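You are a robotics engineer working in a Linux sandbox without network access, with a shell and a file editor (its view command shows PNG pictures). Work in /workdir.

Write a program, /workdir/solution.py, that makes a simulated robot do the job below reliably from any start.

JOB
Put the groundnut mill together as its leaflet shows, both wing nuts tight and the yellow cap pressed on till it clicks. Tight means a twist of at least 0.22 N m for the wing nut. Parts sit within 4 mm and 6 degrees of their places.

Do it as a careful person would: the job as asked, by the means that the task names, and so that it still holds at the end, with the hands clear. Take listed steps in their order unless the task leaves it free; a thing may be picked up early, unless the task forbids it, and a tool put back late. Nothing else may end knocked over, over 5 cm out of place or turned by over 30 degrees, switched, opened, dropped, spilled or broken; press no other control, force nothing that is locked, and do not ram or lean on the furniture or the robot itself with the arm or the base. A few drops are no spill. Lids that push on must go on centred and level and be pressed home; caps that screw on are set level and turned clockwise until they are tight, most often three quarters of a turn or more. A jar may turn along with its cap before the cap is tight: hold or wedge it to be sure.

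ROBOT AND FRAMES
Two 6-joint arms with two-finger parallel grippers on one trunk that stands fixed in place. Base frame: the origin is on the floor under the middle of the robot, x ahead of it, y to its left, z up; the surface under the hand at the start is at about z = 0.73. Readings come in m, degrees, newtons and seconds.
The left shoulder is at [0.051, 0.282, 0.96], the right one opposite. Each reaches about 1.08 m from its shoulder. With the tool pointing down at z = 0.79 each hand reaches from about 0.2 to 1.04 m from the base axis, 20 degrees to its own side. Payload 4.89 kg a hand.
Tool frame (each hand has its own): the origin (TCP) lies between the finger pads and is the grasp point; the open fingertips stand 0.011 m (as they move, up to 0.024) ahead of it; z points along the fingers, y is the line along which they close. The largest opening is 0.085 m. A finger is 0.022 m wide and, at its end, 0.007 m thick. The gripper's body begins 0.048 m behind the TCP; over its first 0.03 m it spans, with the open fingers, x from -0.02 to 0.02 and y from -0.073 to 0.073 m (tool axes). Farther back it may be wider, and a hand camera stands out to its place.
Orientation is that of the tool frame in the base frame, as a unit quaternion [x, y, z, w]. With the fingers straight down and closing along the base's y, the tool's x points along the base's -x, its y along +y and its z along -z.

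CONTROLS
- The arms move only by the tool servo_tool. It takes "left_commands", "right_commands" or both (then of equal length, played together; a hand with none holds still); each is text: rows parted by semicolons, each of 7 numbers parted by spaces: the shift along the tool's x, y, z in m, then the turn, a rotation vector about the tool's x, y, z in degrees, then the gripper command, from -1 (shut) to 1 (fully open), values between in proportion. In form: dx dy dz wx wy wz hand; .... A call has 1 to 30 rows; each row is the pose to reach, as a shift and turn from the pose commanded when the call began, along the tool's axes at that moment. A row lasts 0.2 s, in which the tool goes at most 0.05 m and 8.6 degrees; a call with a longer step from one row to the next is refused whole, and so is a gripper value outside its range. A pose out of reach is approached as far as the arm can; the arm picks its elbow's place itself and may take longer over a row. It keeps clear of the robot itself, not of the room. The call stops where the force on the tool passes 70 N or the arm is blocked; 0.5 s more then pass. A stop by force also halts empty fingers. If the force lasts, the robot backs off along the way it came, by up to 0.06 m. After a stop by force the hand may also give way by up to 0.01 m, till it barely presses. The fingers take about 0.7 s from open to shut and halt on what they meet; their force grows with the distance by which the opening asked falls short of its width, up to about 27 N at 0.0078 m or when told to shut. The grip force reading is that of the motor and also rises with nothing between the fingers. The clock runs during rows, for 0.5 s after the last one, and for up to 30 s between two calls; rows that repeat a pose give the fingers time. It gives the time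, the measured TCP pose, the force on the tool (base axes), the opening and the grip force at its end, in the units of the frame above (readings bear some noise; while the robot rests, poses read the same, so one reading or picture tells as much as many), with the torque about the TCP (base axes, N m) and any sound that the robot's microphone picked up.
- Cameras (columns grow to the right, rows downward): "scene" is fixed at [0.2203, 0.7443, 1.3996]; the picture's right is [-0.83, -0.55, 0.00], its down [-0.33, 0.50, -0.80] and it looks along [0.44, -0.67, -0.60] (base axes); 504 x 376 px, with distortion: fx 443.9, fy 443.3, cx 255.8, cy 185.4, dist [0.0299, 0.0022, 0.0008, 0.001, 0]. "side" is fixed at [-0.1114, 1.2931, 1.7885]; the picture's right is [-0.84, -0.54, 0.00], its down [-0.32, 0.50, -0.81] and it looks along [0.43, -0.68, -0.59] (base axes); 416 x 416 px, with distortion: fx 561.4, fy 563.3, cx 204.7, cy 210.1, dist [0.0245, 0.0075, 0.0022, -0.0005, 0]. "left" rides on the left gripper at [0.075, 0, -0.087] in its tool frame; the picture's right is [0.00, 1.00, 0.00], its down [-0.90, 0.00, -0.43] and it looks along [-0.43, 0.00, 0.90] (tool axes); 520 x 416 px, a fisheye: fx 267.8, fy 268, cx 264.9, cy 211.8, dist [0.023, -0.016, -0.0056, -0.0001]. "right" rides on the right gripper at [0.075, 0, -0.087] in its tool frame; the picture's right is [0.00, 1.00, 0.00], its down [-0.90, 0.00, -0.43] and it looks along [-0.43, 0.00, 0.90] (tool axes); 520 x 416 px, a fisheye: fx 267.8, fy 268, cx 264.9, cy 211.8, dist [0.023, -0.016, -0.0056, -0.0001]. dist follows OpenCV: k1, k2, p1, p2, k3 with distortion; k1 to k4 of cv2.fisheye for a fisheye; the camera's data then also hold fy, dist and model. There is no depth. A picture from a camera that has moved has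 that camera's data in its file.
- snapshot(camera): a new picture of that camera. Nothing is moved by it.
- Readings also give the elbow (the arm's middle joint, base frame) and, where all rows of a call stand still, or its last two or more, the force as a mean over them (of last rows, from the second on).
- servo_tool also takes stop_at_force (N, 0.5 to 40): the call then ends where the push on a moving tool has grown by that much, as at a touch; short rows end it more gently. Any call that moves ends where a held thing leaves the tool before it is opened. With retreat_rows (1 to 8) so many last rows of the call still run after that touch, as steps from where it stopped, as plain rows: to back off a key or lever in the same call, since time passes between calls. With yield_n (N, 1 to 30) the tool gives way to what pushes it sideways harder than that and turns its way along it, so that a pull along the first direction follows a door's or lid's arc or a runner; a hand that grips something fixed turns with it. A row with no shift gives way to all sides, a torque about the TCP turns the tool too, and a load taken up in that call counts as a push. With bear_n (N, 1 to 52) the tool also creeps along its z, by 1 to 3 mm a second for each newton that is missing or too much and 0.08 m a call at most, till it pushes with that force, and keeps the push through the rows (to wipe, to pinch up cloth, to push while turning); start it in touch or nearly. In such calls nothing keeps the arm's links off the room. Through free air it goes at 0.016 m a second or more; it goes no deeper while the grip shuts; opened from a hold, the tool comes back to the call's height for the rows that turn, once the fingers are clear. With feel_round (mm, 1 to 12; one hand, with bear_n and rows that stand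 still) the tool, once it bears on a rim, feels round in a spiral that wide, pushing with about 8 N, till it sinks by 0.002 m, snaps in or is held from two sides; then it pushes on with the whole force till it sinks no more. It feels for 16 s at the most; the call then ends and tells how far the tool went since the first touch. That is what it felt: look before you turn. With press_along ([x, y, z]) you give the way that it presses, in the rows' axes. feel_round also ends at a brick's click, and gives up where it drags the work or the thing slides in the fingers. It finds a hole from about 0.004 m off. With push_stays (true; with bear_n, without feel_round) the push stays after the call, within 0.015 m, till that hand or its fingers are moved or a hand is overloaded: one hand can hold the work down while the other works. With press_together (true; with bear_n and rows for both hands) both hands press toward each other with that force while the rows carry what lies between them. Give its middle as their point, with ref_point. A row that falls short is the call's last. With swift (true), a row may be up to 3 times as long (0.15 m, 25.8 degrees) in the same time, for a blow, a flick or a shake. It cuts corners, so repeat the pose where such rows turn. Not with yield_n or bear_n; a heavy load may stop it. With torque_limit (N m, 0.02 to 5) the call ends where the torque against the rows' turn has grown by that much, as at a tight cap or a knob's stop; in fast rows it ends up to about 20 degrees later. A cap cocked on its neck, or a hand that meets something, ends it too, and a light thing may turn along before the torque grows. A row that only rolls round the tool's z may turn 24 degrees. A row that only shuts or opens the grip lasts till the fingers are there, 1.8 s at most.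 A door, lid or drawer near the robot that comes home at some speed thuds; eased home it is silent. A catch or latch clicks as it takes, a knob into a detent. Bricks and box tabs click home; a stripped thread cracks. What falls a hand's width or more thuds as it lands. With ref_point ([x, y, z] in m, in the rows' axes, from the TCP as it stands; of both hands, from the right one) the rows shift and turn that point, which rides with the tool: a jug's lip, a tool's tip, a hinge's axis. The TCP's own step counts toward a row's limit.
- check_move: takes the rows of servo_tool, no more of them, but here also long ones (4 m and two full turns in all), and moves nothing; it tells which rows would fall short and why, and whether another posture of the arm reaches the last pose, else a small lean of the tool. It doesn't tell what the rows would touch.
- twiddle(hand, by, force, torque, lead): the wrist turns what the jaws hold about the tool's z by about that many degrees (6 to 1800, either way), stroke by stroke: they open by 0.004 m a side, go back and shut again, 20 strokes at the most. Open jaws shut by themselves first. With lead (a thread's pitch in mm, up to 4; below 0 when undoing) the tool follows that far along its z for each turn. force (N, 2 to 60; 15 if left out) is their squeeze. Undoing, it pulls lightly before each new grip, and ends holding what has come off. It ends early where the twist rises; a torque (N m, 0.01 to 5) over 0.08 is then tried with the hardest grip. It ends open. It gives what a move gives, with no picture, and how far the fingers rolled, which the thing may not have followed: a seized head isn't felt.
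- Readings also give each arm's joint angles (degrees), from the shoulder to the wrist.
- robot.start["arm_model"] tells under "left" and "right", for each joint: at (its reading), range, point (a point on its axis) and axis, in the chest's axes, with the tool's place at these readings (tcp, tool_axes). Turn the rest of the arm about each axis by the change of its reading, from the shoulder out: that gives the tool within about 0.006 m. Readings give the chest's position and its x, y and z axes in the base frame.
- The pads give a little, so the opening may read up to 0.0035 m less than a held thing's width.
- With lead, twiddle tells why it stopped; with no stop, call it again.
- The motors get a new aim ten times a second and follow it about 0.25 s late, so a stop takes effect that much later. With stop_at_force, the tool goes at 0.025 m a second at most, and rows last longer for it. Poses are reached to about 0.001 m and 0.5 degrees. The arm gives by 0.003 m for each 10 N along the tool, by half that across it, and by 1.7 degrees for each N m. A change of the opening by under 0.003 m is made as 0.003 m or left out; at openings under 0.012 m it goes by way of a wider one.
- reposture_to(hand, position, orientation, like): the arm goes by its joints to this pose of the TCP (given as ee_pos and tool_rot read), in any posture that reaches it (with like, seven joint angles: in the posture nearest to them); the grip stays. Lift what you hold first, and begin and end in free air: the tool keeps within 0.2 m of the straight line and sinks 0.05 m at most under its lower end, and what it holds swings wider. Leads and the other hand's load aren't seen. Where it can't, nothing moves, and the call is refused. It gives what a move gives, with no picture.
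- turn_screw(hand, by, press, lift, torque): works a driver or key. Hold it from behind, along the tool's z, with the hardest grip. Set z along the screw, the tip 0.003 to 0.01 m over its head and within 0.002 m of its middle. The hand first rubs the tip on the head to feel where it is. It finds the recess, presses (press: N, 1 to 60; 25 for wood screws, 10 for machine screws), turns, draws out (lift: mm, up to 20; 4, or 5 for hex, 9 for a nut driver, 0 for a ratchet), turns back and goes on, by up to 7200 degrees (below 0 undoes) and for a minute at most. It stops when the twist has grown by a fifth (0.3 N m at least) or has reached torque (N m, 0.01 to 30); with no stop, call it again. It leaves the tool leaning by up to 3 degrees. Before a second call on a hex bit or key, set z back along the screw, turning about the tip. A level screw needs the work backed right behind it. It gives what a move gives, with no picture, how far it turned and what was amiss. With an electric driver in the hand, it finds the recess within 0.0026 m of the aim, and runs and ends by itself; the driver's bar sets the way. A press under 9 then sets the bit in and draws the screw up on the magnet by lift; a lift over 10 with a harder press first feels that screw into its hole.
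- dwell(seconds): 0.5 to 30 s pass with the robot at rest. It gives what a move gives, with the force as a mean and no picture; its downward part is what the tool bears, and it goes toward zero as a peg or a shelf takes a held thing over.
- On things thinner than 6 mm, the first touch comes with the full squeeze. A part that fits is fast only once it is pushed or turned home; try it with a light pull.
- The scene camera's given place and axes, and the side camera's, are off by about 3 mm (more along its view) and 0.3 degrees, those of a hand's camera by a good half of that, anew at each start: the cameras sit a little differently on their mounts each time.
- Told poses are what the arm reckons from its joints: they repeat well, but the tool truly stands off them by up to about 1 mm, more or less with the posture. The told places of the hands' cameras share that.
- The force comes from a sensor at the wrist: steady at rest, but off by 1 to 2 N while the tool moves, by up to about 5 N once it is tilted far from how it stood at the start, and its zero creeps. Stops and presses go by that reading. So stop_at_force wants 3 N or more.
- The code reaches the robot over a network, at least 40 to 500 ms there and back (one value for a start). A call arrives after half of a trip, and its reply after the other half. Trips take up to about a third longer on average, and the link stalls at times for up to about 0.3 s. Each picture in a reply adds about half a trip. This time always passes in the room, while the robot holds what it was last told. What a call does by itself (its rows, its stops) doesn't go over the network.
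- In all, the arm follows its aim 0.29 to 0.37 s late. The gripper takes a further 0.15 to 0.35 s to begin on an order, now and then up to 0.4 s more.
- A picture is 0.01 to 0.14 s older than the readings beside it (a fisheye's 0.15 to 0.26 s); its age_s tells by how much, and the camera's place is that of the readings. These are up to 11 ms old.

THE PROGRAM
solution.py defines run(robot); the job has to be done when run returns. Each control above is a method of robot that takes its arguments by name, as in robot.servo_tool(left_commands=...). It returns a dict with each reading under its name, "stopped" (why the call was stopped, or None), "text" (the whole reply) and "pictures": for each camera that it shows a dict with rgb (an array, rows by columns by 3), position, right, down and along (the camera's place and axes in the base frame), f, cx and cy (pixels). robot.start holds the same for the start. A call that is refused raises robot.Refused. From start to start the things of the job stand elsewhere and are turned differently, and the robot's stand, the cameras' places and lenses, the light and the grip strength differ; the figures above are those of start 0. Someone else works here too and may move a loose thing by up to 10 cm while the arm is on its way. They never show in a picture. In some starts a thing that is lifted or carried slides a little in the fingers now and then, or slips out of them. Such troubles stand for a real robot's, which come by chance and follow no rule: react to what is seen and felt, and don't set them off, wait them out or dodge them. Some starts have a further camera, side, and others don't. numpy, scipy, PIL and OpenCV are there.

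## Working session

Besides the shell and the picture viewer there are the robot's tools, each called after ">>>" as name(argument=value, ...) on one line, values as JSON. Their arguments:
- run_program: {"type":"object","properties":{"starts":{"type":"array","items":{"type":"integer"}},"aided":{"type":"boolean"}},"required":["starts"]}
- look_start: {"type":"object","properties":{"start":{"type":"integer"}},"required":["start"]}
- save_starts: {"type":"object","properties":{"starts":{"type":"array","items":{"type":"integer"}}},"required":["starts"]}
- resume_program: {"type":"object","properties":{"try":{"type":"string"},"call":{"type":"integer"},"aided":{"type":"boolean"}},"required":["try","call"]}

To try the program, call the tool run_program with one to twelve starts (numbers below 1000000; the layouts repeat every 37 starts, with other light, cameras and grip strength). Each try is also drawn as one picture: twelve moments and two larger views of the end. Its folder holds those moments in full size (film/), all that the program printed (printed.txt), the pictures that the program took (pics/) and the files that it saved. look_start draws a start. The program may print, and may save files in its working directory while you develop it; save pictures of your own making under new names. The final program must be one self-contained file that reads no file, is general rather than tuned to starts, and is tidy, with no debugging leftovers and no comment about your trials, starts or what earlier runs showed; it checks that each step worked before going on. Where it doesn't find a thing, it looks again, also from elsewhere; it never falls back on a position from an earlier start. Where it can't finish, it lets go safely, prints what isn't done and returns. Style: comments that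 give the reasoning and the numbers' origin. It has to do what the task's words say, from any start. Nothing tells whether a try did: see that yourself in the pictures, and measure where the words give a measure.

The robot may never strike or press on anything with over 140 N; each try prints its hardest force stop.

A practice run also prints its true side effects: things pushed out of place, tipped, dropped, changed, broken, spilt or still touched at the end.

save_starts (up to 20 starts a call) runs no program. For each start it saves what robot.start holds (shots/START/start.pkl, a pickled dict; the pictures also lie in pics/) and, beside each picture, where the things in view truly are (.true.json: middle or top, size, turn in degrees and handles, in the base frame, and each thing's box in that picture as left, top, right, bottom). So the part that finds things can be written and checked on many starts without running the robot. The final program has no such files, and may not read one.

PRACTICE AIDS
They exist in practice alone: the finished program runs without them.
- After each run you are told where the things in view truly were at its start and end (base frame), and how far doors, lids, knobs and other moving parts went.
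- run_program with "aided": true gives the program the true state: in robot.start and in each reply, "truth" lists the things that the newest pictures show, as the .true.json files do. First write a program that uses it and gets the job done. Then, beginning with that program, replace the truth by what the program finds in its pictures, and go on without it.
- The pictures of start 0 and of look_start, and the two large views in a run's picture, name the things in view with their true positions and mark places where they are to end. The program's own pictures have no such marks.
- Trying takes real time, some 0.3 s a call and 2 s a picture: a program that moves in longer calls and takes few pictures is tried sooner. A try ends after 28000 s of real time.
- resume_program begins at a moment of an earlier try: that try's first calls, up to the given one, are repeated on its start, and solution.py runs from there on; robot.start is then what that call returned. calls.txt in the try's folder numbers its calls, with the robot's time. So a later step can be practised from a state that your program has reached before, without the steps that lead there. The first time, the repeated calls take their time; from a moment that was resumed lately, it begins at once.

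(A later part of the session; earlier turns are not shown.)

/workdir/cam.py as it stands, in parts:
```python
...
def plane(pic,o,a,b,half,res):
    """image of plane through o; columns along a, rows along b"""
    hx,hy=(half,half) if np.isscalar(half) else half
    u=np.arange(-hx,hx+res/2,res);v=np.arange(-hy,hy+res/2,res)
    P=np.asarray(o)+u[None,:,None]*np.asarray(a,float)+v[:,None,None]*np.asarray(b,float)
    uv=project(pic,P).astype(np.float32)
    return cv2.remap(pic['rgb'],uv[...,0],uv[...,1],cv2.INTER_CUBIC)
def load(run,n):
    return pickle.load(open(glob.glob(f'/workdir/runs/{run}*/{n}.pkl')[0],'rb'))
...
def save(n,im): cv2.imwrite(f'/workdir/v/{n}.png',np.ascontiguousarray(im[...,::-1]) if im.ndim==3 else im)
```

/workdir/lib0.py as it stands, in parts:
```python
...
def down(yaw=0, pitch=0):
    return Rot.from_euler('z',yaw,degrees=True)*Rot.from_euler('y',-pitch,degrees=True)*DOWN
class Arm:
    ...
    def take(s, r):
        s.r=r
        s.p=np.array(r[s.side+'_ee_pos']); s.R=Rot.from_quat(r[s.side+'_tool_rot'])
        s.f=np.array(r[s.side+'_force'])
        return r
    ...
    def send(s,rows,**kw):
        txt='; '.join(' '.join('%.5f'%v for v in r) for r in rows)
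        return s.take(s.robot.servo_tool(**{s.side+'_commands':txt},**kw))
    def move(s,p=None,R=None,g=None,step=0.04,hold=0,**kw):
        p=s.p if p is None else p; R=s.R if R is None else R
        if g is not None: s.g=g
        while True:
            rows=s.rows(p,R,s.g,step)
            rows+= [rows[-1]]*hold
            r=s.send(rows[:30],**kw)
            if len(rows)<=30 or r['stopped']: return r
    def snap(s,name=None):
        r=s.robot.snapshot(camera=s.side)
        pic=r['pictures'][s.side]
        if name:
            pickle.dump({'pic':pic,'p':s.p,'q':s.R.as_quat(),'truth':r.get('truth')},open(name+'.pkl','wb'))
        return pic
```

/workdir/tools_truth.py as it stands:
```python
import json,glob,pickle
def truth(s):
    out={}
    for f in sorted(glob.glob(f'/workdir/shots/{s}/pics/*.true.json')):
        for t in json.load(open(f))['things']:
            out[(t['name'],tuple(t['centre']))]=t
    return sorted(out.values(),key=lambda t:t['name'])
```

>>> run_program(starts=[0])

```text
start 0: the program ran to its end; ended at 136 s after 91 calls; force stops 0; side effects: none; picture: runs/005_start0/film.png
truly, at the start (base frame, m): mill base middle [0.756, 0.148, 0.823], turned -89.0 degrees; paste pan middle [0.822, 0.354, 0.747], turned -29.0 degrees; spindle bush middle [0.891, 0.162, 0.748], turned 90.0 degrees; mill spindle middle [0.81, -0.058, 0.843], turned -95.0 degrees; grinding burr middle [0.559, 0.392, 0.737], turned -104.0 degrees; feed worm middle [0.512, 0.303, 0.75], turned -180.0 degrees; post spacer middle [0.504, -0.05, 0.762], turned -5.0 degrees; post spacer middle [0.775, -0.16, 0.762], turned -173.0 degrees; post spacer middle [0.915, -0.046, 0.762], turned -109.0 degrees; post spacer middle [0.707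, -0.099, 0.762], turned 104.0 degrees; grinding plate middle [0.637, 0.149, 0.736], turned -89.0 degrees; mill hopper middle [0.668, 0.352, 0.76], turned -89.0 degrees; mill bridge middle [0.539, 0.077, 0.736], turned 72.0 degrees; mill crank middle [0.596, -0.092, 0.759], turned 1.0 degrees; wing nut middle [0.908, 0.077, 0.739], turned -84.0 degrees; wing nut middle [0.521, -0.146, 0.739], turned 160.0 degrees
truly, at the end (base frame, m): mill base middle [0.756, 0.148, 0.823], turned -89.0 degrees; paste pan middle [0.822, 0.354, 0.747], turned -29.0 degrees; spindle bush middle [0.891, 0.162, 0.748], turned 90.0 degrees; mill spindle middle [0.81, -0.058, 0.843], turned -95.0 degrees; grinding burr middle [0.559, 0.392, 0.737], turned -104.0 degrees; feed worm middle [0.512, 0.303, 0.75], turned -180.0 degrees; post spacer middle [0.504, -0.05, 0.762], turned -5.0 degrees; post spacer middle [0.775, -0.16, 0.762], turned -173.0 degrees; post spacer middle [0.915, -0.046, 0.762], turned -109.0 degrees; post spacer middle [0.707, -0.099, 0.762], turned 104.0 degrees; grinding plate middle [0.637, 0.149, 0.736], turned -89.0 degrees; mill hopper middle [0.668, 0.352, 0.76], turned -89.0 degrees; mill bridge middle [0.539, 0.077, 0.736], turned 72.0 degrees; mill crank middle [0.596, -0.092, 0.759], turned 1.0 degrees; wing nut middle [0.908, 0.077, 0.739], turned -84.0 degrees; wing nut middle [0.521, -0.146, 0.739], turned 160.0 degrees
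```

```bash
cd /workdir; cat >> cam.py <<'E'
def grid(im,res,step=0.005,label=None):
    im=np.ascontiguousarray(im).copy();h,w=im.shape[:2]
    n=int(w*res/2/step)
    for k in range(-n,n+1):
        x=int(round((w-1)/2+k*step/res));cv2.line(im,(x,0),(x,10 if k%2 else 18),(0,255,0),1);cv2.line(im,(x,h-1),(x,h-10),(0,255,0),1)
    n=int(h*res/2/step)
    for k in range(-n,n+1):
        y=int(round((h-1)/2+k*step/res));cv2.line(im,(0,y),(10 if k%2 else 18,y),(0,255,0),1)
    cv2.drawMarker(im,(w//2,h//2),(0,255,0),cv2.MARKER_CROSS,10,1)
    if label: cv2.putText(im,label,(22,36),0,0.6,(255,255,0),2)
    return im
def tile(ims,n):
    h=max(i.shape[0] for i in ims);w=max(i.shape[1] for i in ims)
    ims=[np.pad(i if i.ndim==3 else np.dstack([i]*3),((0,h-i.shape[0]),(0,w-i.shape[1]),(0,0))) for i in ims]
    while len(ims)%n: ims.append(np.zeros_like(ims[0]))
    return np.vstack([np.hstack(ims[i:i+n]) for i in range(0,len(ims),n)])
E
python3 -c "
from cam import *
ims=[]
for n,c,h in [('burr',[0.559,0.392,0.745],.04),('worm',[0.512,0.303,0.77],.02),('hopper',[0.668,0.352,0.79],.05),('pan',[0.822,0.354,0.764],.06),('bridge',[0.539,0.077,0.742],.09),('plate',[0.637,0.149,0.742],.09),('base',[0.756,0.148,0.742],.1),('bush',[0.891,0.162,0.766],.02),('crank',[0.596,-0.092,0.75],.07),('nut',[0.521,-0.146,0.742],.025),('spacer',[0.504,-0.05,0.794],.02),('spindle',[0.81,-0.058,0.93],.02)]:
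    pic=load('005',n)['pic']; res=h/200
    ims.append(grid(plane(pic,c,[1,0,0],[0,-1,0],h,res),res,label=f'{n} {res*1000:.3f}'))
save('tops',tile(ims,4))
"
```

```text
(no output)
```

View /workdir/v/tops.png

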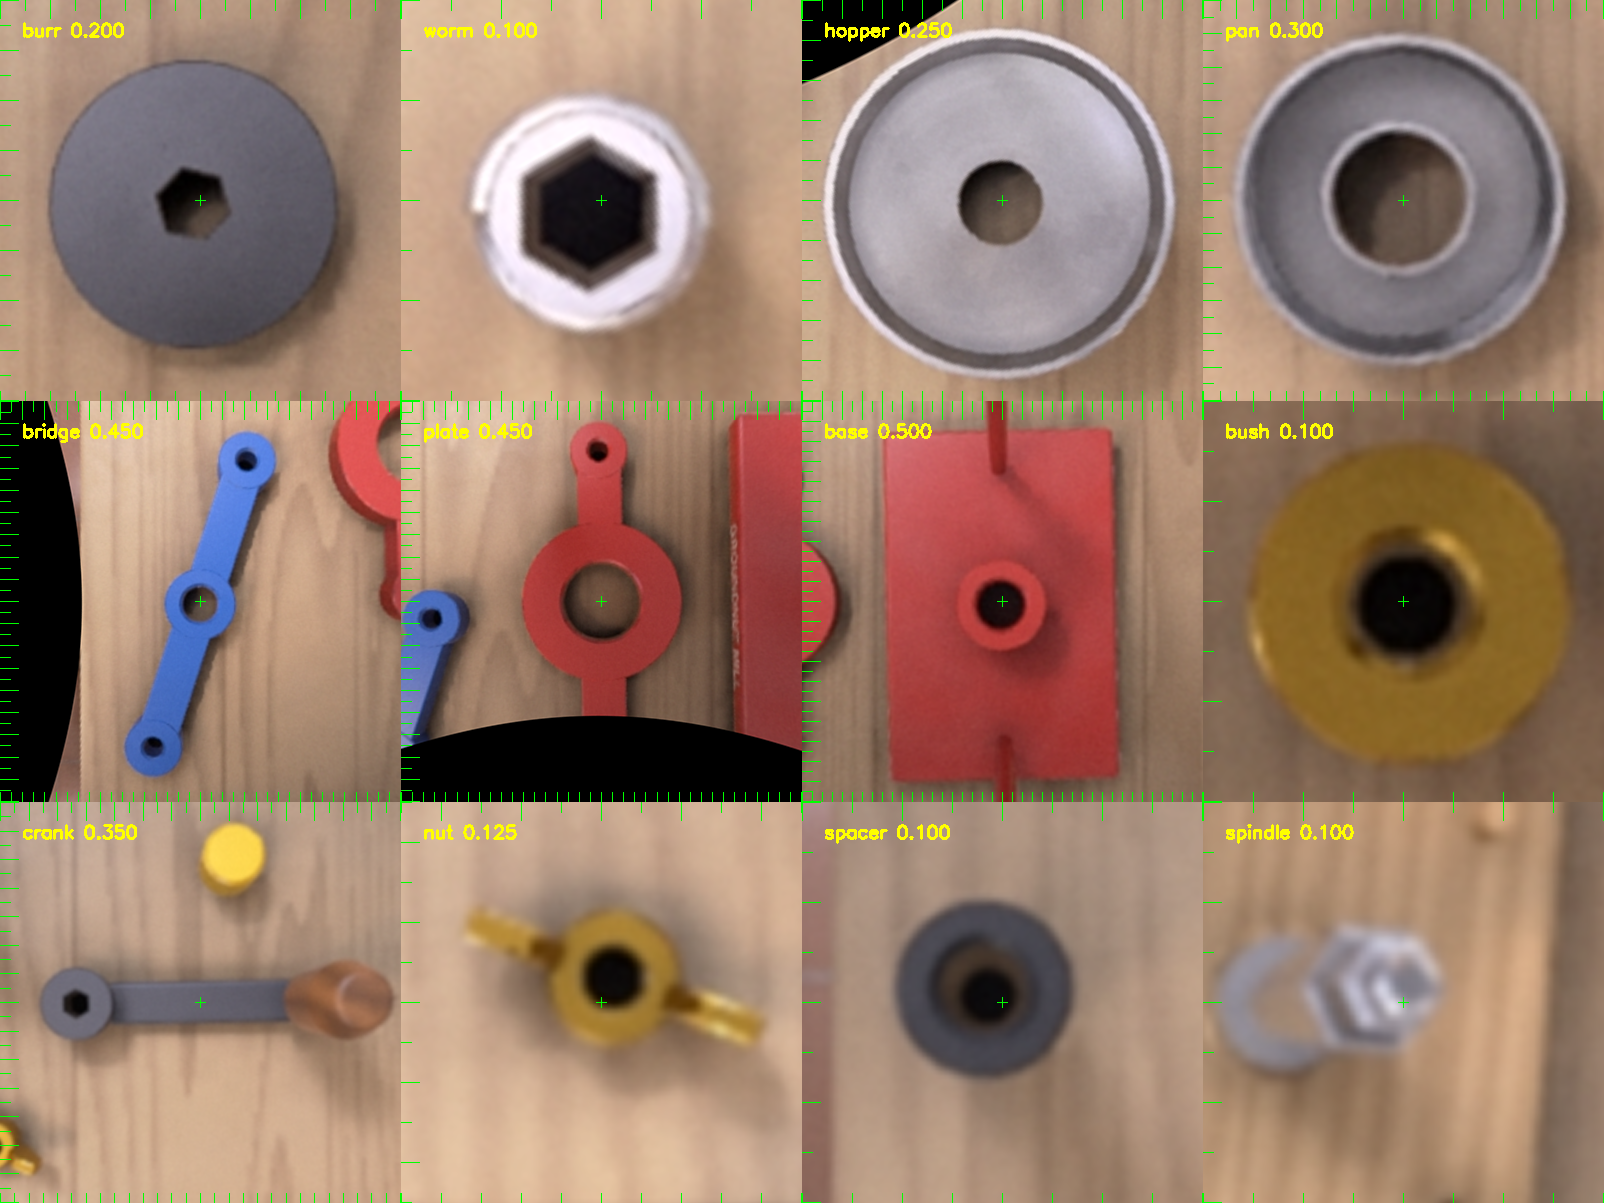

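```bash
cd /workdir; python3 -c "
from cam import *
ims=[]
for n,c,h,yaw in [('base_s',[0.756,0.148,0.83],.11,0),('base_s2',[0.755,0.215,0.90],.025,0),('hopper_s',[0.668,0.352,0.76],.05,0),('pan_s',[0.822,0.354,0.75],.06,0),('worm_s',[0.512,0.303,0.75],.03,0),('burr_s',[0.559,0.392,0.74],.04,0),('spindle_s',[0.81,-0.058,0.92],.03,0),('spindle_s2',[0.81,-0.058,0.84],.11,0),('crank_s',[0.596,-0.092,0.755],.06,90),('nut_s',[0.521,-0.146,0.74],.025,70),('base_s',[0.756,0.148,0.755],.04,0),('base_s',[0.891,0.162,0.75],.03,0)]:
    pic=load('005',n)['pic']; res=h/200
    y=np.radians(yaw)
    ims.append(grid(plane(pic,c,[np.sin(y),-np.cos(y),0],[0,0,-1],h,res),res,label=f'{n} {res*1000:.3f}'))
save('sides',tile(ims,4))
"
```

```text
(no output)
```

View /workdir/v/sides.png

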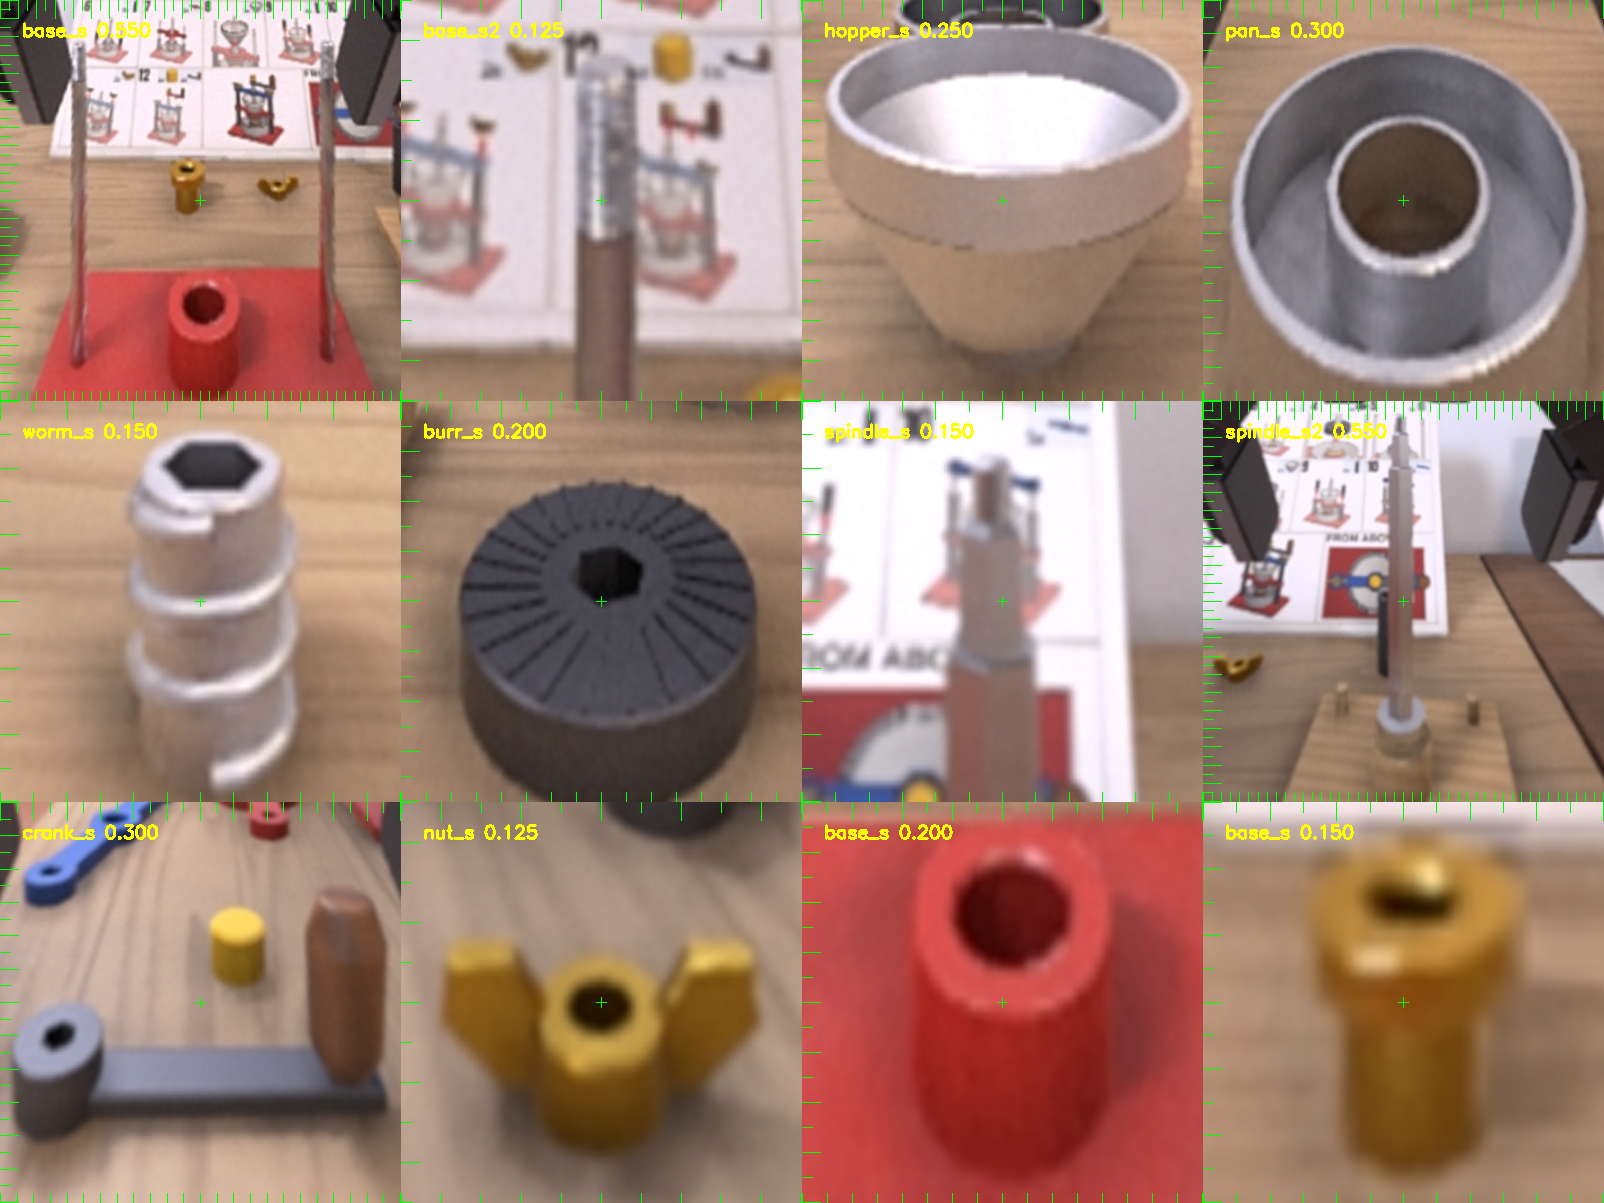

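```bash
cd /workdir; python3 -c "
from tools_truth import *
import numpy as np
for s in range(37):
    T=truth(s)
    d=pickle.load(open(f'shots/{s}/start.pkl','rb'))
    dl=lambda t:np.hypot(t['centre'][0]-.06,t['centre'][1]-.42)
    dr=lambda t:np.hypot(t['centre'][0]-.06,t['centre'][1]+.42)
    b=[t for t in T if t['name']=='mill base'][0]
    print(s,'base %.2f %.2f y%d'%(dl(b),dr(b),b['yaw']%180),' '.join('%s %.2f/%.2f'%(t['name'].split()[1][:4],dl(t),dr(t)) for t in T if dl(t)>0.90))
"
```

```text
0 base 0.75 0.90 y91 spac 0.92/0.76 spac 0.97/0.93 nut 0.91/0.98
1 base 0.76 1.00 y59 spac 0.96/0.91
2 base 0.69 0.87 y93 spac 0.93/0.89
3 base 0.75 0.93 y87 spac 0.94/0.96 spac 0.91/0.87
4 base 0.78 0.94 y87 worm 0.92/1.03 spac 0.92/0.97 nut 0.97/0.93
5 base 0.80 0.94 y90 spin 0.93/0.90 spac 0.91/1.10
6 base 0.90 0.90 y85 spin 0.99/0.83 spac 1.09/0.90 nut 0.95/1.06
7 base 0.88 0.95 y90 spin 1.02/0.90 spac 1.00/1.01 spac 0.98/0.94 bush 0.94/1.07 nut 0.99/1.07 nut 0.93/0.81
8 base 0.86 0.97 y90 worm 0.90/1.14 spin 0.98/0.91 pan 0.91/1.21 spac 1.02/1.01 nut 0.95/1.08
9 base 0.81 0.92 y82 spin 0.95/0.81 spac 0.99/0.89
10 base 0.74 0.82 y87 spac 0.95/0.74 spac 0.96/0.84 spac 1.02/0.86
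11 base 0.82 0.89 y91 cran 0.97/0.92 spin 0.94/0.80
12 base 0.72 0.88 y100 spac 0.92/0.86 nut 0.91/0.89
13 base 0.83 0.95 y9 spac 1.01/0.90
14 base 0.88 0.89 y94 spin 1.00/0.84 nut 0.96/1.03
15 base 0.76 0.89 y90 spin 0.90/0.82 nut 0.91/0.97
16 base 0.87 0.91 y98 spin 0.97/0.83 spac 1.01/0.78
17 base 0.73 0.96 y90 
18 base 0.70 0.88 y90 
19 base 0.75 0.89 y83 spin 0.94/0.80 spac 1.04/0.87
20 base 0.88 0.92 y83 spin 0.99/0.87 spac 0.98/0.90 spac 1.03/1.05 nut 0.90/0.75
21 base 0.81 0.91 y86 spin 0.96/0.86 pan 0.95/1.19 spac 1.01/0.81 spac 0.97/0.99 bush 0.94/1.05
22 base 0.78 0.85 y89 spin 0.92/0.80 spac 0.91/0.69
23 base 0.78 0.96 y90 spac 1.04/0.95 spac 0.92/1.05
24 base 0.77 0.84 y94 nut 1.03/0.89
25 base 0.84 0.90 y93 spin 0.95/0.83 spac 1.04/0.98 spac 0.98/1.03 nut 0.92/1.01
26 base 0.85 0.94 y93 spin 0.95/0.87 bush 0.95/1.04 nut 1.08/0.98
27 base 0.74 0.94 y93 spac 0.94/0.94
28 base 0.73 0.89 y27 spac 0.91/0.87
29 base 0.88 0.90 y72 spin 0.99/0.83 spac 1.02/0.92 spac 1.10/0.88 nut 1.01/0.97
30 base 0.70 0.94 y90 spac 0.90/0.92
31 base 0.74 0.90 y92 
32 base 0.74 0.81 y88 spin 0.92/0.80 spac 1.00/0.80
33 base 0.87 0.98 y90 spin 0.96/0.84 spac 1.05/0.95 bush 0.90/0.90 nut 1.00/0.96
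34 base 0.84 0.98 y174 spac 0.97/1.02 nut 1.08/1.02
35 base 0.81 0.96 y123 spac 0.95/0.96 spac 0.94/0.91
36 base 0.79 0.86 y97 spin 0.96/0.85 spac 0.94/0.73 nut 0.90/0.74
```

```bash
cd /workdir; cat lib0.py > solution.py; cat >> solution.py <<'E'
np.set_printoptions(precision=4,suppress=True,linewidth=200)
def run(robot):
    L=Arm(robot,'left')
    def show(tag,t=None,R=None):
        r=L.r
        print(tag,'t',r['time_s'],'err mm',None if t is None else np.round((L.p-t)*1000,1),None if R is None else np.round((L.R*R.inv()).as_rotvec(degrees=True),2),'F',L.f,'w',r['left_grip_width'],r['left_finger_force'],r['stopped'])
    for t,R in [(np.array([0.6,0.25,1.0]),down(30)),(np.array([0.6,0.25,0.85]),down(30)),(np.array([0.75,0.148,1.0]),down(-40))]:
        L.move(t,R);show('arrive',t,R)
        L.take(robot.dwell(seconds=0.5));show('dwell',t,R)
        L.take(robot.dwell(seconds=1));show('dwell',t,R)
        L.send([[0,0,0,0,0,0,1]]);show('zero',t,R)
        L.move(t,R);show('again',t,R)
        L.move(t,R,hold=2);show('again',t,R)
        L.move(t+[0.0003,0,0],R,hold=2);show('+.3',t,R)
        L.move(t+[0.0003,0.0003,0],R,hold=2);show('+.3',t,R)
    L.move([0.6,0.26,1.0],down(0))
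    for g in [1,0.5,0,-0.5,-0.8,-1]:
        L.move([0.6,0.26,0.77],down(0),g=g,hold=5); L.snap(f'g{g}')
        r=L.move([0.6,0.26,0.735],stop_at_force=4,step=0.002)
        show(f'touch g={g} z={L.p[2]}')
        L.send([[0,0,0,0,0,0,g]]*3);show(f'  zero z={L.p[2]}')
        L.move([0.6,0.26,0.77],hold=2);show(f'  up z={L.p[2]}')
    print(r['text'])
E
```

```text
(no output)
```

>>> run_program(starts=[0])

```text
start 0: the program ran to its end; ended at 80 s after 55 calls; force stops 0; side effects: none; picture: runs/006_start0/film.png
truly, at the start (base frame, m): mill base middle [0.756, 0.148, 0.823], turned -89.0 degrees; paste pan middle [0.822, 0.354, 0.747], turned -29.0 degrees; spindle bush middle [0.891, 0.162, 0.748], turned 90.0 degrees; mill spindle middle [0.81, -0.058, 0.843], turned -95.0 degrees; grinding burr middle [0.559, 0.392, 0.737], turned -104.0 degrees; feed worm middle [0.512, 0.303, 0.75], turned -180.0 degrees; post spacer middle [0.504, -0.05, 0.762], turned -5.0 degrees; post spacer middle [0.775, -0.16, 0.762], turned -173.0 degrees; post spacer middle [0.915, -0.046, 0.762], turned -109.0 degrees; post spacer middle [0.707, -0.099, 0.762], turned 104.0 degrees; grinding plate middle [0.637, 0.149, 0.736], turned -89.0 degrees; mill hopper middle [0.668, 0.352, 0.76], turned -89.0 degrees; mill bridge middle [0.539, 0.077, 0.736], turned 72.0 degrees; mill crank middle [0.596, -0.092, 0.759], turned 1.0 degrees; wing nut middle [0.908, 0.077, 0.739], turned -84.0 degrees; wing nut middle [0.521, -0.146, 0.739], turned 160.0 degrees
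truly, at the end (base frame, m): mill base middle [0.756, 0.148, 0.823], turned -89.0 degrees; paste pan middle [0.822, 0.354, 0.747], turned -29.0 degrees; spindle bush middle [0.891, 0.162, 0.748], turned 90.0 degrees; mill spindle middle [0.81, -0.058, 0.843], turned -95.0 degrees; grinding burr middle [0.559, 0.392, 0.737], turned -104.0 degrees; feed worm middle [0.512, 0.303, 0.75], turned -180.0 degrees; post spacer middle [0.504, -0.05, 0.762], turned -5.0 degrees; post spacer middle [0.775, -0.16, 0.762], turned -173.0 degrees; post spacer middle [0.915, -0.046, 0.762], turned -109.0 degrees; post spacer middle [0.707, -0.099, 0.762], turned 104.0 degrees; grinding plate middle [0.637, 0.149, 0.736], turned -89.0 degrees; mill hopper middle [0.668, 0.352, 0.76], turned -89.0 degrees; mill bridge middle [0.539, 0.077, 0.736], turned 72.0 degrees; mill crank middle [0.596, -0.092, 0.759], turned 1.0 degrees; wing nut middle [0.908, 0.077, 0.739], turned -84.0 degrees; wing nut middle [0.521, -0.146, 0.739], turned 160.0 degrees
None F [-0.4  0.3 -0.3] w 0.0644 0.0 None
touch g=0 z=0.7522 t 54.8 err mm None None F [0.  0.  0.5] w 0.0425 0.1 stopped in row 11 (left hand): the force on the tool changed by as much as was asked; the commanded pose now lies on the row's line, as far along as the tool got
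  zero z=0.7522 t 56.1 err mm None None F [-0.2  0.   0.4] w 0.0425 0.1 None
  up z=0.7703 t 57.5 err mm None None F [ 0.2  0.4 -0.5] w 0.0425 0.0 None
touch g=-0.5 z=0.7539 t 62.2 err mm None None F [-0.2  0.2  0.9] w 0.0212 0.1 stopped in row 10 (left hand): the force on the tool changed by as much as was asked; the commanded pose now lies on the row's line, as far along as the tool got
  zero z=0.7539 t 63.5 err mm None None F [-0.3 -0.3  0.6] w 0.0212 0.1 None
  up z=0.77 t 64.8 err mm None None F [-0.2 -0.3 -0.5] w 0.0212 0.0 None
touch g=-0.8 z=0.7541 t 69.6 err mm None None F [0.1 0.2 0.6] w 0.0086 0.0 stopped in row 11 (left hand): the force on the tool changed by as much as was asked; the commanded pose now lies on the row's line, as far along as the tool got
  zero z=0.7541 t 70.9 err mm None None F [-0.3  0.1  0.6] w 0.0086 0.1 None
  up z=0.77 t 72.3 err mm None None F [-0.3  0.4 -0.1] w 0.0086 0.1 None
touch g=-1 z=0.7539 t 77.0 err mm None None F [-0.4 -0.1  0.8] w 0.0 21.7 stopped in row 10 (left hand): the force on the tool changed by as much as was asked; the commanded pose now lies on the row's line, as far along as the tool got
  zero z=0.7539 t 78.3 err mm None None F [-0.3 -0.1  1.2] w 0.0 21.8 None
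  up z=0.7697 t 79.6 err mm None None F [-0.3  0.4 -0.3] w 0.0 21.6 None
time_s: 77.0
left_ee_pos: [0.6, 0.2603, 0.7539]
left_tool_rot: [0.0, 1.0, 0.0, -0.002]
left_force: [-0.4, -0.1, 0.8]
left_moment: [0.03, -0.06, 0.0]
left_grip_width: 0.0
left_finger_force: 21.7
left_joint angles: [2.7, 32.2, 0.0, 113.4, 145.4, 90.0, 2.7]
left_elbow: [0.286, 0.4019, 1.32]
right_ee_pos: [0.6965, -0.2788, 1.0191]
right_tool_rot: [0.0, 1.0, 0.0, 0.0]
right_force: [-0.2, -0.2, -0.1]
right_moment: [0.03, -0.03, 0.0]
right_grip_width: 0.0853
right_finger_force: 0.0
right_joint angles: [0.7, 21.7, 0.0, 82.1, 103.9, 90.0, 0.7]
right_elbow: [0.217, -0.4112, 1.3552]
left joints allow a turn about the tool's z of: [170.0, -170.0]
chest position: [0.0001, -0.0001, 0.9601]
chest axes: [[1.0, 0.0, 0.0], [0.0, 1.0, 0.0], [0.0, 0.0, 1.0]]
stopped in row 10 (left hand): the force on the tool changed by as much as was asked; the commanded pose now lies on the row's line, as far along as the tool got
```

```bash
cd /workdir; head -46 runs/006*/printed.txt | cut -c1-220
```

```text
arrive t 1.5 err mm [-0.1  0.4  0.1] [-0.11 -0.03  0.02] F [-0.1  0.   0. ] w 0.0853 0.0 None
dwell t 2.6 err mm [-0.1  0.5  0.1] [-0.11 -0.03 -0.09] F [ 0.4 -0.6  0.3] w 0.0853 0.0 None
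dwell t 4.2 err mm [-0.1  0.5  0.1] [-0.11 -0.03 -0.09] F [ 0.4 -0.4  0.4] w 0.0853 0.1 None
zero t 5.1 err mm [-0.1  0.5  0.1] [-0.11 -0.03 -0.09] F [ 0.3 -0.4 -0.1] w 0.0853 0.0 None
again t 6.0 err mm [ 0.2 -0.5 -0.1] [-0.11 -0.03 -0.09] F [ 0.2 -0.6 -0.4] w 0.0853 0.0 None
again t 7.3 err mm [-0.3  0.4  0. ] [-0.11 -0.03 -0.09] F [ 0.2 -0.2  0.2] w 0.0853 0.0 None
+.3 t 8.6 err mm [ 0.3 -0.9 -0.3] [0.3  0.2  0.38] F [-0.3  0.1 -0.7] w 0.0853 0.1 None
+.3 t 9.9 err mm [0.6 0.7 0. ] [-0.11 -0.03 -0.09] F [ 0.  -0.3  0.6] w 0.0853 0.0 None
arrive t 11.4 err mm [0.1 0.2 0.5] [-0.03  0.11 -0.09] F [-0.7  0.   0. ] w 0.0853 0.0 None
dwell t 12.5 err mm [0.1 0.3 0.4] [-0.11 -0.03 -0.09] F [-0.8  0.1  0.3] w 0.0853 0.1 None
dwell t 14.1 err mm [0.1 0.3 0.4] [-0.11 -0.03 -0.09] F [-0.7  0.2  0.3] w 0.0853 0.0 None
zero t 15.0 err mm [0.1 0.3 0.4] [-0.11 -0.03 -0.09] F [-0.6  0.2  0.7] w 0.0853 0.0 None
again t 15.9 err mm [0.1 0.3 0.4] [-0.11 -0.03 -0.09] F [-0.3  0.2  0.3] w 0.0853 0.0 None
again t 17.2 err mm [-0.6 -0.3 -0.8] [0.3  0.2  0.38] F [0.  0.5 0.4] w 0.0853 0.1 None
+.3 t 18.5 err mm [ 0.8 -0.5  0.4] [-0.11 -0.03 -0.09] F [0.2 0.3 0.2] w 0.0853 0.0 None
+.3 t 19.8 err mm [0.3 0.2 0.3] [-0.11 -0.03 -0.09] F [ 0.  -0.8  0. ] w 0.0853 0.1 None
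arrive t 22.3 err mm [-1.1 -0.3 -0.2] [ 0.43 -0.16 -0.24] F [-0.4  0.  -0.3] w 0.0853 0.0 None
dwell t 23.4 err mm [-1.2  0.  -0.3] [ 0.43 -0.16  0.01] F [-0.3  0.5 -0.5] w 0.0853 0.1 None
dwell t 24.9 err mm [-1.2 -0.1 -0.3] [ 0.43 -0.16  0.01] F [-0.7  0.4 -0.4] w 0.0853 0.1 None
zero t 25.9 err mm [-1.2 -0.1 -0.3] [ 0.43 -0.16  0.01] F [-0.4  0.2 -0.2] w 0.0853 0.1 None
again t 26.8 err mm [ 0.4 -0.2 -0.5] [-0.4  -0.1   0.01] F [-0.5 -0.1 -0.3] w 0.0853 0.0 None
again t 28.1 err mm [ 0.3 -0.3  0.5] [0.08 0.22 0.01] F [-0.4  0.6  0. ] w 0.0853 0.2 None
+.3 t 29.4 err mm [ 0.3  0.5 -0.2] [ 0.43 -0.16  0.01] F [-0.5 -0.2 -0.4] w 0.0853 0.0 None
+.3 t 30.7 err mm [ 0.3  0.6 -0.2] [-0.4  -0.1   0.01] F [ 0.  -0.5 -0.3] w 0.0853 0.1 None
touch g=1 z=0.7407 t 39.5 err mm None None F [0.1 0.  0.5] w 0.0853 0.1 stopped in row 17 (left hand): the force on the tool changed by as much as was asked; the commanded pose now lies on the row's line, as far along as
  zero z=0.7408 t 40.8 err mm None None F [-0.1 -0.3  0.3] w 0.0853 0.0 None
  up z=0.7696 t 42.1 err mm None None F [ 0.  -0.2 -0.5] w 0.0853 0.0 None
touch g=0.5 z=0.7479 t 47.4 err mm None None F [ 0.3 -0.4  0.8] w 0.0644 0.0 stopped in row 14 (left hand): the force on the tool changed by as much as was asked; the commanded pose now lies on the row's line, as far alo
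  zero z=0.7479 t 48.7 err mm None None F [0.6 0.1 0.7] w 0.0644 0.1 None
  up z=0.7701 t 50.0 err mm None None F [-0.4  0.3 -0.3] w 0.0644 0.0 None
touch g=0 z=0.7522 t 54.8 err mm None None F [0.  0.  0.5] w 0.0425 0.1 stopped in row 11 (left hand): the force on the tool changed by as much as was asked; the commanded pose now lies on the row's line, as far along as
  zero z=0.7522 t 56.1 err mm None None F [-0.2  0.   0.4] w 0.0425 0.1 None
  up z=0.7703 t 57.5 err mm None None F [ 0.2  0.4 -0.5] w 0.0425 0.0 None
touch g=-0.5 z=0.7539 t 62.2 err mm None None F [-0.2  0.2  0.9] w 0.0212 0.1 stopped in row 10 (left hand): the force on the tool changed by as much as was asked; the commanded pose now lies on the row's line, as far al
  zero z=0.7539 t 63.5 err mm None None F [-0.3 -0.3  0.6] w 0.0212 0.1 None
  up z=0.77 t 64.8 err mm None None F [-0.2 -0.3 -0.5] w 0.0212 0.0 None
touch g=-0.8 z=0.7541 t 69.6 err mm None None F [0.1 0.2 0.6] w 0.0086 0.0 stopped in row 11 (left hand): the force on the tool changed by as much as was asked; the commanded pose now lies on the row's line, as far along
  zero z=0.7541 t 70.9 err mm None None F [-0.3  0.1  0.6] w 0.0086 0.1 None
  up z=0.77 t 72.3 err mm None None F [-0.3  0.4 -0.1] w 0.0086 0.1 None
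touch g=-1 z=0.7539 t 77.0 err mm None None F [-0.4 -0.1  0.8] w 0.0 21.7 stopped in row 10 (left hand): the force on the tool changed by as much as was asked; the commanded pose now lies on the row's line, as far along 
  zero z=0.7539 t 78.3 err mm None None F [-0.3 -0.1  1.2] w 0.0 21.8 None
  up z=0.7697 t 79.6 err mm None None F [-0.3  0.4 -0.3] w 0.0 21.6 None
time_s: 77.0
left_ee_pos: [0.6, 0.2603, 0.7539]
left_tool_rot: [0.0, 1.0, 0.0, -0.002]
left_force: [-0.4, -0.1, 0.8]
```

```bash
cd /workdir; cat > lib1.py <<'E'
import numpy as np, cv2, pickle
from scipy.spatial.transform import Rotation as Rot
np.set_printoptions(precision=4,suppress=True,linewidth=200)
DOWN = Rot.from_quat([0,1,0,0]); UP=np.array([0,0,1.])
CAM=np.array([0.075,0,-0.087]); ALONG=np.array([-0.43,0,0.903])
def down(yaw=0, pitch=0):
    return Rot.from_euler('z',yaw,degrees=True)*Rot.from_euler('y',-pitch,degrees=True)*DOWN
def tip(w): return 0.0107+np.sqrt(0.0575**2-(w/2-0.0057)**2)-0.044
def G(w): return float(np.clip(w/0.0425-1,-1,1))
class Arm:
    def __init__(s, robot, side):
        s.robot=robot; s.side=side; s.take(robot.start); s.sync()
        s.g=-1 if robot.start[side+'_finger_force']>5 else G(s.w)
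    def sync(s): s.pc=s.p.copy(); s.Rc=s.R
    def take(s, r):
        s.r=r
        s.p=np.array(r[s.side+'_ee_pos']); s.R=Rot.from_quat(r[s.side+'_tool_rot'])
        s.f=np.array(r[s.side+'_force']); s.w=r[s.side+'_grip_width']; s.m=np.array(r[s.side+'_moment'])
        return r
    def send(s,poses,**kw):
        rows=[list(s.Rc.inv().apply(p-s.pc))+list((s.Rc.inv()*R).as_rotvec(degrees=True))+[g] for p,R,g in poses]
        txt='; '.join(' '.join('%.5f'%v for v in r) for r in rows)
        r=s.take(s.robot.servo_tool(**{s.side+'_commands':txt},**kw))
        s.pc,s.Rc=np.array(poses[-1][0],float),poses[-1][1]
        if 'bear_n' in kw or 'yield_n' in kw: s.pc=s.p.copy()
        elif r['stopped']: s.pc[2]=s.p[2] if 'stop_at_force' in kw else s.pc[2]
        if np.linalg.norm(s.pc-s.p)>0.006 or (s.Rc.inv()*s.R).magnitude()>0.03: s.sync()
        return r
    def move(s,p=None,R=None,g=None,step=0.04,hold=0,**kw):
        p=s.pc.copy() if p is None else np.array(p,float); R=s.Rc if R is None else R
        if g is not None: s.g=g
        w=(s.Rc.inv()*R).as_rotvec()
        n=max(1,int(np.ceil(max(np.linalg.norm(p-s.pc)/step,np.degrees(np.linalg.norm(w))/8))))
        poses=[(s.pc+(p-s.pc)*k/n,s.Rc*Rot.from_rotvec(w*k/n),s.g) for k in range(1,n+1)]
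        poses+=[poses[-1]]*hold
        for i in range(0,len(poses),30):
            r=s.send(poses[i:i+30],**kw)
            if r['stopped']: break
        return r
    def fine(s,p,R=None):
        p=np.array(p,float); R=s.Rc if R is None else R
        back=np.array([0,0.0015,0.003]); c=p.copy()
        for k in range(3):
            s.send([(c+back,R,s.g)]*2+[(c,R,s.g)]*2)
            e=p-s.p
            if np.hypot(*e[:2])<0.0002: break
            c=c+e
    def over(s,p,R,z=1.02,g=None):
        if s.pc[2]<z: s.move([s.pc[0],s.pc[1],z])
        s.move([p[0],p[1],max(z,p[2])],R,g=g); s.move(p)
    def log(s,tag):
        r=s.r; extra=[l for l in r['text'].split('\n') if not l.startswith(('left_','right_','chest','time_s','left joints','right joints'))]
        print(tag,'t',r['time_s'],'p',s.p,'F',s.f,'M',s.m,'w',s.w,r[s.side+'_finger_force'],extra)
    def snap(s,name=None):
        r=s.robot.snapshot(camera=s.side)
        pic=r['pictures'][s.side]; s.truth=r.get('truth')
        if name:
            pickle.dump({'pic':pic,'p':s.p,'q':s.R.as_quat(),'w':s.w,'truth':r.get('truth')},open(name+'.pkl','wb'))
        return pic
    def tell(s,name):
        for t in s.truth or []:
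            if name in t['name']: print('    true',t['name'],t['centre'],t['yaw'],t['tilt'],t['foot_top_z'])
def aim(target,dist,R):
    return np.array(target)-R.apply(ALONG)*dist-R.apply(CAM)
def pick(A,xy,ztip,w,yaw,margin=0.012,pitch=0,z=1.02):
    R=down(yaw,pitch); p=np.array([xy[0],xy[1],ztip])-R.apply([0,0,tip(w)])
    A.over(p+0.04*UP,R,g=G(w+margin),z=z); A.fine(p+0.04*UP)
    A.move(A.pc-0.04*UP,stop_at_force=5,step=0.005); A.log(' down')
    A.move(g=-1,hold=4); A.log(' grip')
    return A.p-np.array([xy[0],xy[1],0.73])
def insert(A,p,depth,R,z=1.02,name='x',feel=4):
    """p: TCP pose at first possible touch"""
    p=np.array(p)
    A.over(p+0.004*UP,R,z=z); A.fine(p+0.004*UP); A.snap(name+'_hover')
    r=A.move(A.pc-(depth+0.004)*UP,stop_at_force=4,step=0.003); A.log(' lower %.4f'%(p[2]-A.p[2]))
    if r['stopped'] and p[2]-A.p[2]<min(0.012,depth-0.004) and feel:
        r=A.move(hold=3,bear_n=8,feel_round=feel,press_along=list(A.Rc.inv().apply(-UP))); A.log(' feel %.4f'%(p[2]-A.p[2]))
        r=A.move([A.pc[0],A.pc[1],p[2]-depth],stop_at_force=4,step=0.003); A.log(' lower %.4f'%(p[2]-A.p[2]))
E
cat lib1.py > solution.py; cat >> solution.py <<'E'
def run(robot):
    L=Arm(robot,'left'); Rr=Arm(robot,'right')
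    B=np.array([0.756,0.148,0.73])
    Rr.move([0.6,-0.2,1.05]); R=down(45,35); Rr.move(aim(B+[0,0,0.11],0.33,R),R); Rr.log('obs')
    print('PAN'); h=pick(L,[0.822,0.354],0.747,0.046,0,margin=0.010)
    L.snap('pan_held')
    insert(L,B+h+[0,0,0.043],0.036,down(-45),name='pan'); Rr.snap('pan_o')
    L.move(g=G(0.056),hold=3); L.move(L.pc+0.1*UP); L.snap('pan_done'); L.tell('pan'); L.tell('base')
    print('BUSH'); h=pick(L,[0.891,0.162],0.752,0.031,-45)
    L.snap('bush_held')
    insert(L,B+h+[0,0,0.043],0.032,down(-45),name='bush'); Rr.snap('bush_o')
    L.move(g=G(0.042),hold=3); L.move(L.pc+0.1*UP); L.snap('bush_done'); L.tell('bush'); L.tell('base')
    print('SPINDLE'); h=pick(L,[0.81,-0.058],0.895,0.012,-35,margin=0.02)
    L.snap('spindle_held')
    insert(L,B+h+[0,0,0.039],0.036,down(-35),name='spindle',z=0.99); Rr.snap('spindle_o')
    L.move(g=G(0.035),hold=3); L.move(L.pc+0.08*UP); L.snap('spindle_done'); L.tell('spindle'); L.tell('base')
E
```

```text
(no output)
```

>>> run_program(starts=[0], aided=true)

```text
start 0: the program ran to its end; ended at 92 s after 62 calls; force stops 0; side effects: none; picture: runs/007_start0/film.png
truly, at the start (base frame, m): mill base middle [0.756, 0.148, 0.823], turned -89.0 degrees; paste pan middle [0.822, 0.354, 0.747], turned -29.0 degrees; spindle bush middle [0.891, 0.162, 0.748], turned 90.0 degrees; mill spindle middle [0.81, -0.058, 0.843], turned -95.0 degrees; grinding burr middle [0.559, 0.392, 0.737], turned -104.0 degrees; feed worm middle [0.512, 0.303, 0.75], turned -180.0 degrees; post spacer middle [0.504, -0.05, 0.762], turned -5.0 degrees; post spacer middle [0.775, -0.16, 0.762], turned -173.0 degrees; post spacer middle [0.915, -0.046, 0.762], turned -109.0 degrees; post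 spacer middle [0.707, -0.099, 0.762], turned 104.0 degrees; grinding plate middle [0.637, 0.149, 0.736], turned -89.0 degrees; mill hopper middle [0.668, 0.352, 0.76], turned -89.0 degrees; mill bridge middle [0.539, 0.077, 0.736], turned 72.0 degrees; mill crank middle [0.596, -0.092, 0.759], turned 1.0 degrees; wing nut middle [0.908, 0.077, 0.739], turned -84.0 degrees; wing nut middle [0.521, -0.146, 0.739], turned 160.0 degrees
truly, at the end (base frame, m): mill base middle [0.756, 0.148, 0.823], turned -89.0 degrees; paste pan middle [0.756, 0.148, 0.761], turned -73.0 degrees; spindle bush middle [0.932, 0.244, 0.748], turned 88.0 degrees; mill spindle middle [0.715, 0.148, 0.84], turned -93.0 degrees; grinding burr middle [0.559, 0.392, 0.737], turned -104.0 degrees; feed worm middle [0.512, 0.303, 0.75], turned -180.0 degrees; post spacer middle [0.504, -0.05, 0.762], turned -5.0 degrees; post spacer middle [0.775, -0.16, 0.762], turned -173.0 degrees; post spacer middle [0.915, -0.046, 0.762], turned -109.0 degrees; post spacer middle [0.707, -0.099, 0.762], turned 104.0 degrees; grinding plate middle [0.637, 0.149, 0.736], turned -89.0 degrees; mill hopper middle [0.668, 0.352, 0.76], turned -89.0 degrees; mill bridge middle [0.539, 0.077, 0.736], turned 72.0 degrees; mill crank middle [0.596, -0.092, 0.759], turned 1.0 degrees; wing nut middle [0.908, 0.077, 0.739], turned -84.0 degrees; wing nut middle [0.521, -0.146, 0.739], turned 160.0 degrees
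obs t 3.8 p [0.6314 0.0237 0.9746] F [ 0.  -0.3 -0.3] M [ 0.07 -0.05  0.01] w 0.0853 0.1 []
PAN
 down t 14.8 p [0.8213 0.3538 0.7683] F [0.2 0.2 0.6] M [-0.02  0.04  0.01] w 0.0565 0.1 []
 grip t 16.9 p [0.8213 0.3537 0.7685] F [ 0.1 -0.3  1.2] M [0.06 0.02 0.01] w 0.0482 27.0 []
 lower 0.0289 t 30.9 p [0.7554 0.148  0.7826] F [-0.9 -0.2  1.6] M [-0.01 -0.13  0.  ] w 0.0482 26.5 ["stopped in row 14 (left hand): the force on the tool changed by as much as was asked; the commanded pose now lies on the row's line, as far along as the tool got"]
    true paste pan [0.756, 0.148, 0.761] -73.0 0 [0.744, 0.778]
    true mill base [0.756, 0.148, 0.823] -89.0 0 [0.73, 0.917]
BUSH
 down t 46.4 p [0.8908 0.1619 0.7758] F [ 0.1 -0.1  0.9] M [0.01 0.03 0.  ] w 0.0428 0.0 []
 grip t 48.7 p [0.8908 0.1619 0.7757] F [-0.1  0.2  0.3] M [-0.04  0.01  0.01] w 0.0 19.4 []
 lower 0.0212 t 58.9 p [0.7556 0.1474 0.7975] F [0.5 0.4 0.8] M [-0.05  0.02  0.01] w 0.0 16.9 ["stopped in row 12 (left hand): the force on the tool changed by as much as was asked; the commanded pose now lies on the row's line, as far along as the tool got"]
    true spindle bush [0.932, 0.244, 0.748] 88.0 0 [0.73, 0.766]
    true mill base [0.756, 0.148, 0.823] -89.0 0 [0.73, 0.917]
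SPINDLE
 down t 74.3 p [ 0.8102 -0.0583  0.9192] F [0.1 0.5 0.1] M [-0.06  0.03  0.02] w 0.032 0.0 []
 grip t 76.4 p [ 0.8103 -0.0583  0.9193] F [0.  0.4 0.2] M [-0.07  0.    0.01] w 0.0148 26.5 []
 lower 0.0359 t 88.7 p [0.7566 0.1477 0.9224] F [-0.1  0.7 -1.9] M [-0.08 -0.01  0.01] w 0.0148 27.3 []
    true spindle bush [0.932, 0.244, 0.748] 88.0 0 [0.73, 0.766]
    true mill spindle [0.715, 0.148, 0.84] -93.0 28 [0.745, 0.935]
    true mill base [0.756, 0.148, 0.823] -89.0 0 [0.73, 0.917]
```

```bash
cd /workdir; cat > show.py <<'E'
import sys
from cam import *
run=sys.argv[1]; ims=[]
for n in sys.argv[2:]:
    im=load(run,n)['pic']['rgb'][::-1,::-1].copy(); cv2.putText(im,n,(5,410),0,0.6,(255,255,0),2); ims.append(im)
save('show',tile(ims,min(3,len(ims))))
E
python3 show.py 007 pan_held pan_hover pan_o spindle_held spindle_hover spindle_o
```

```text
(no output)
```

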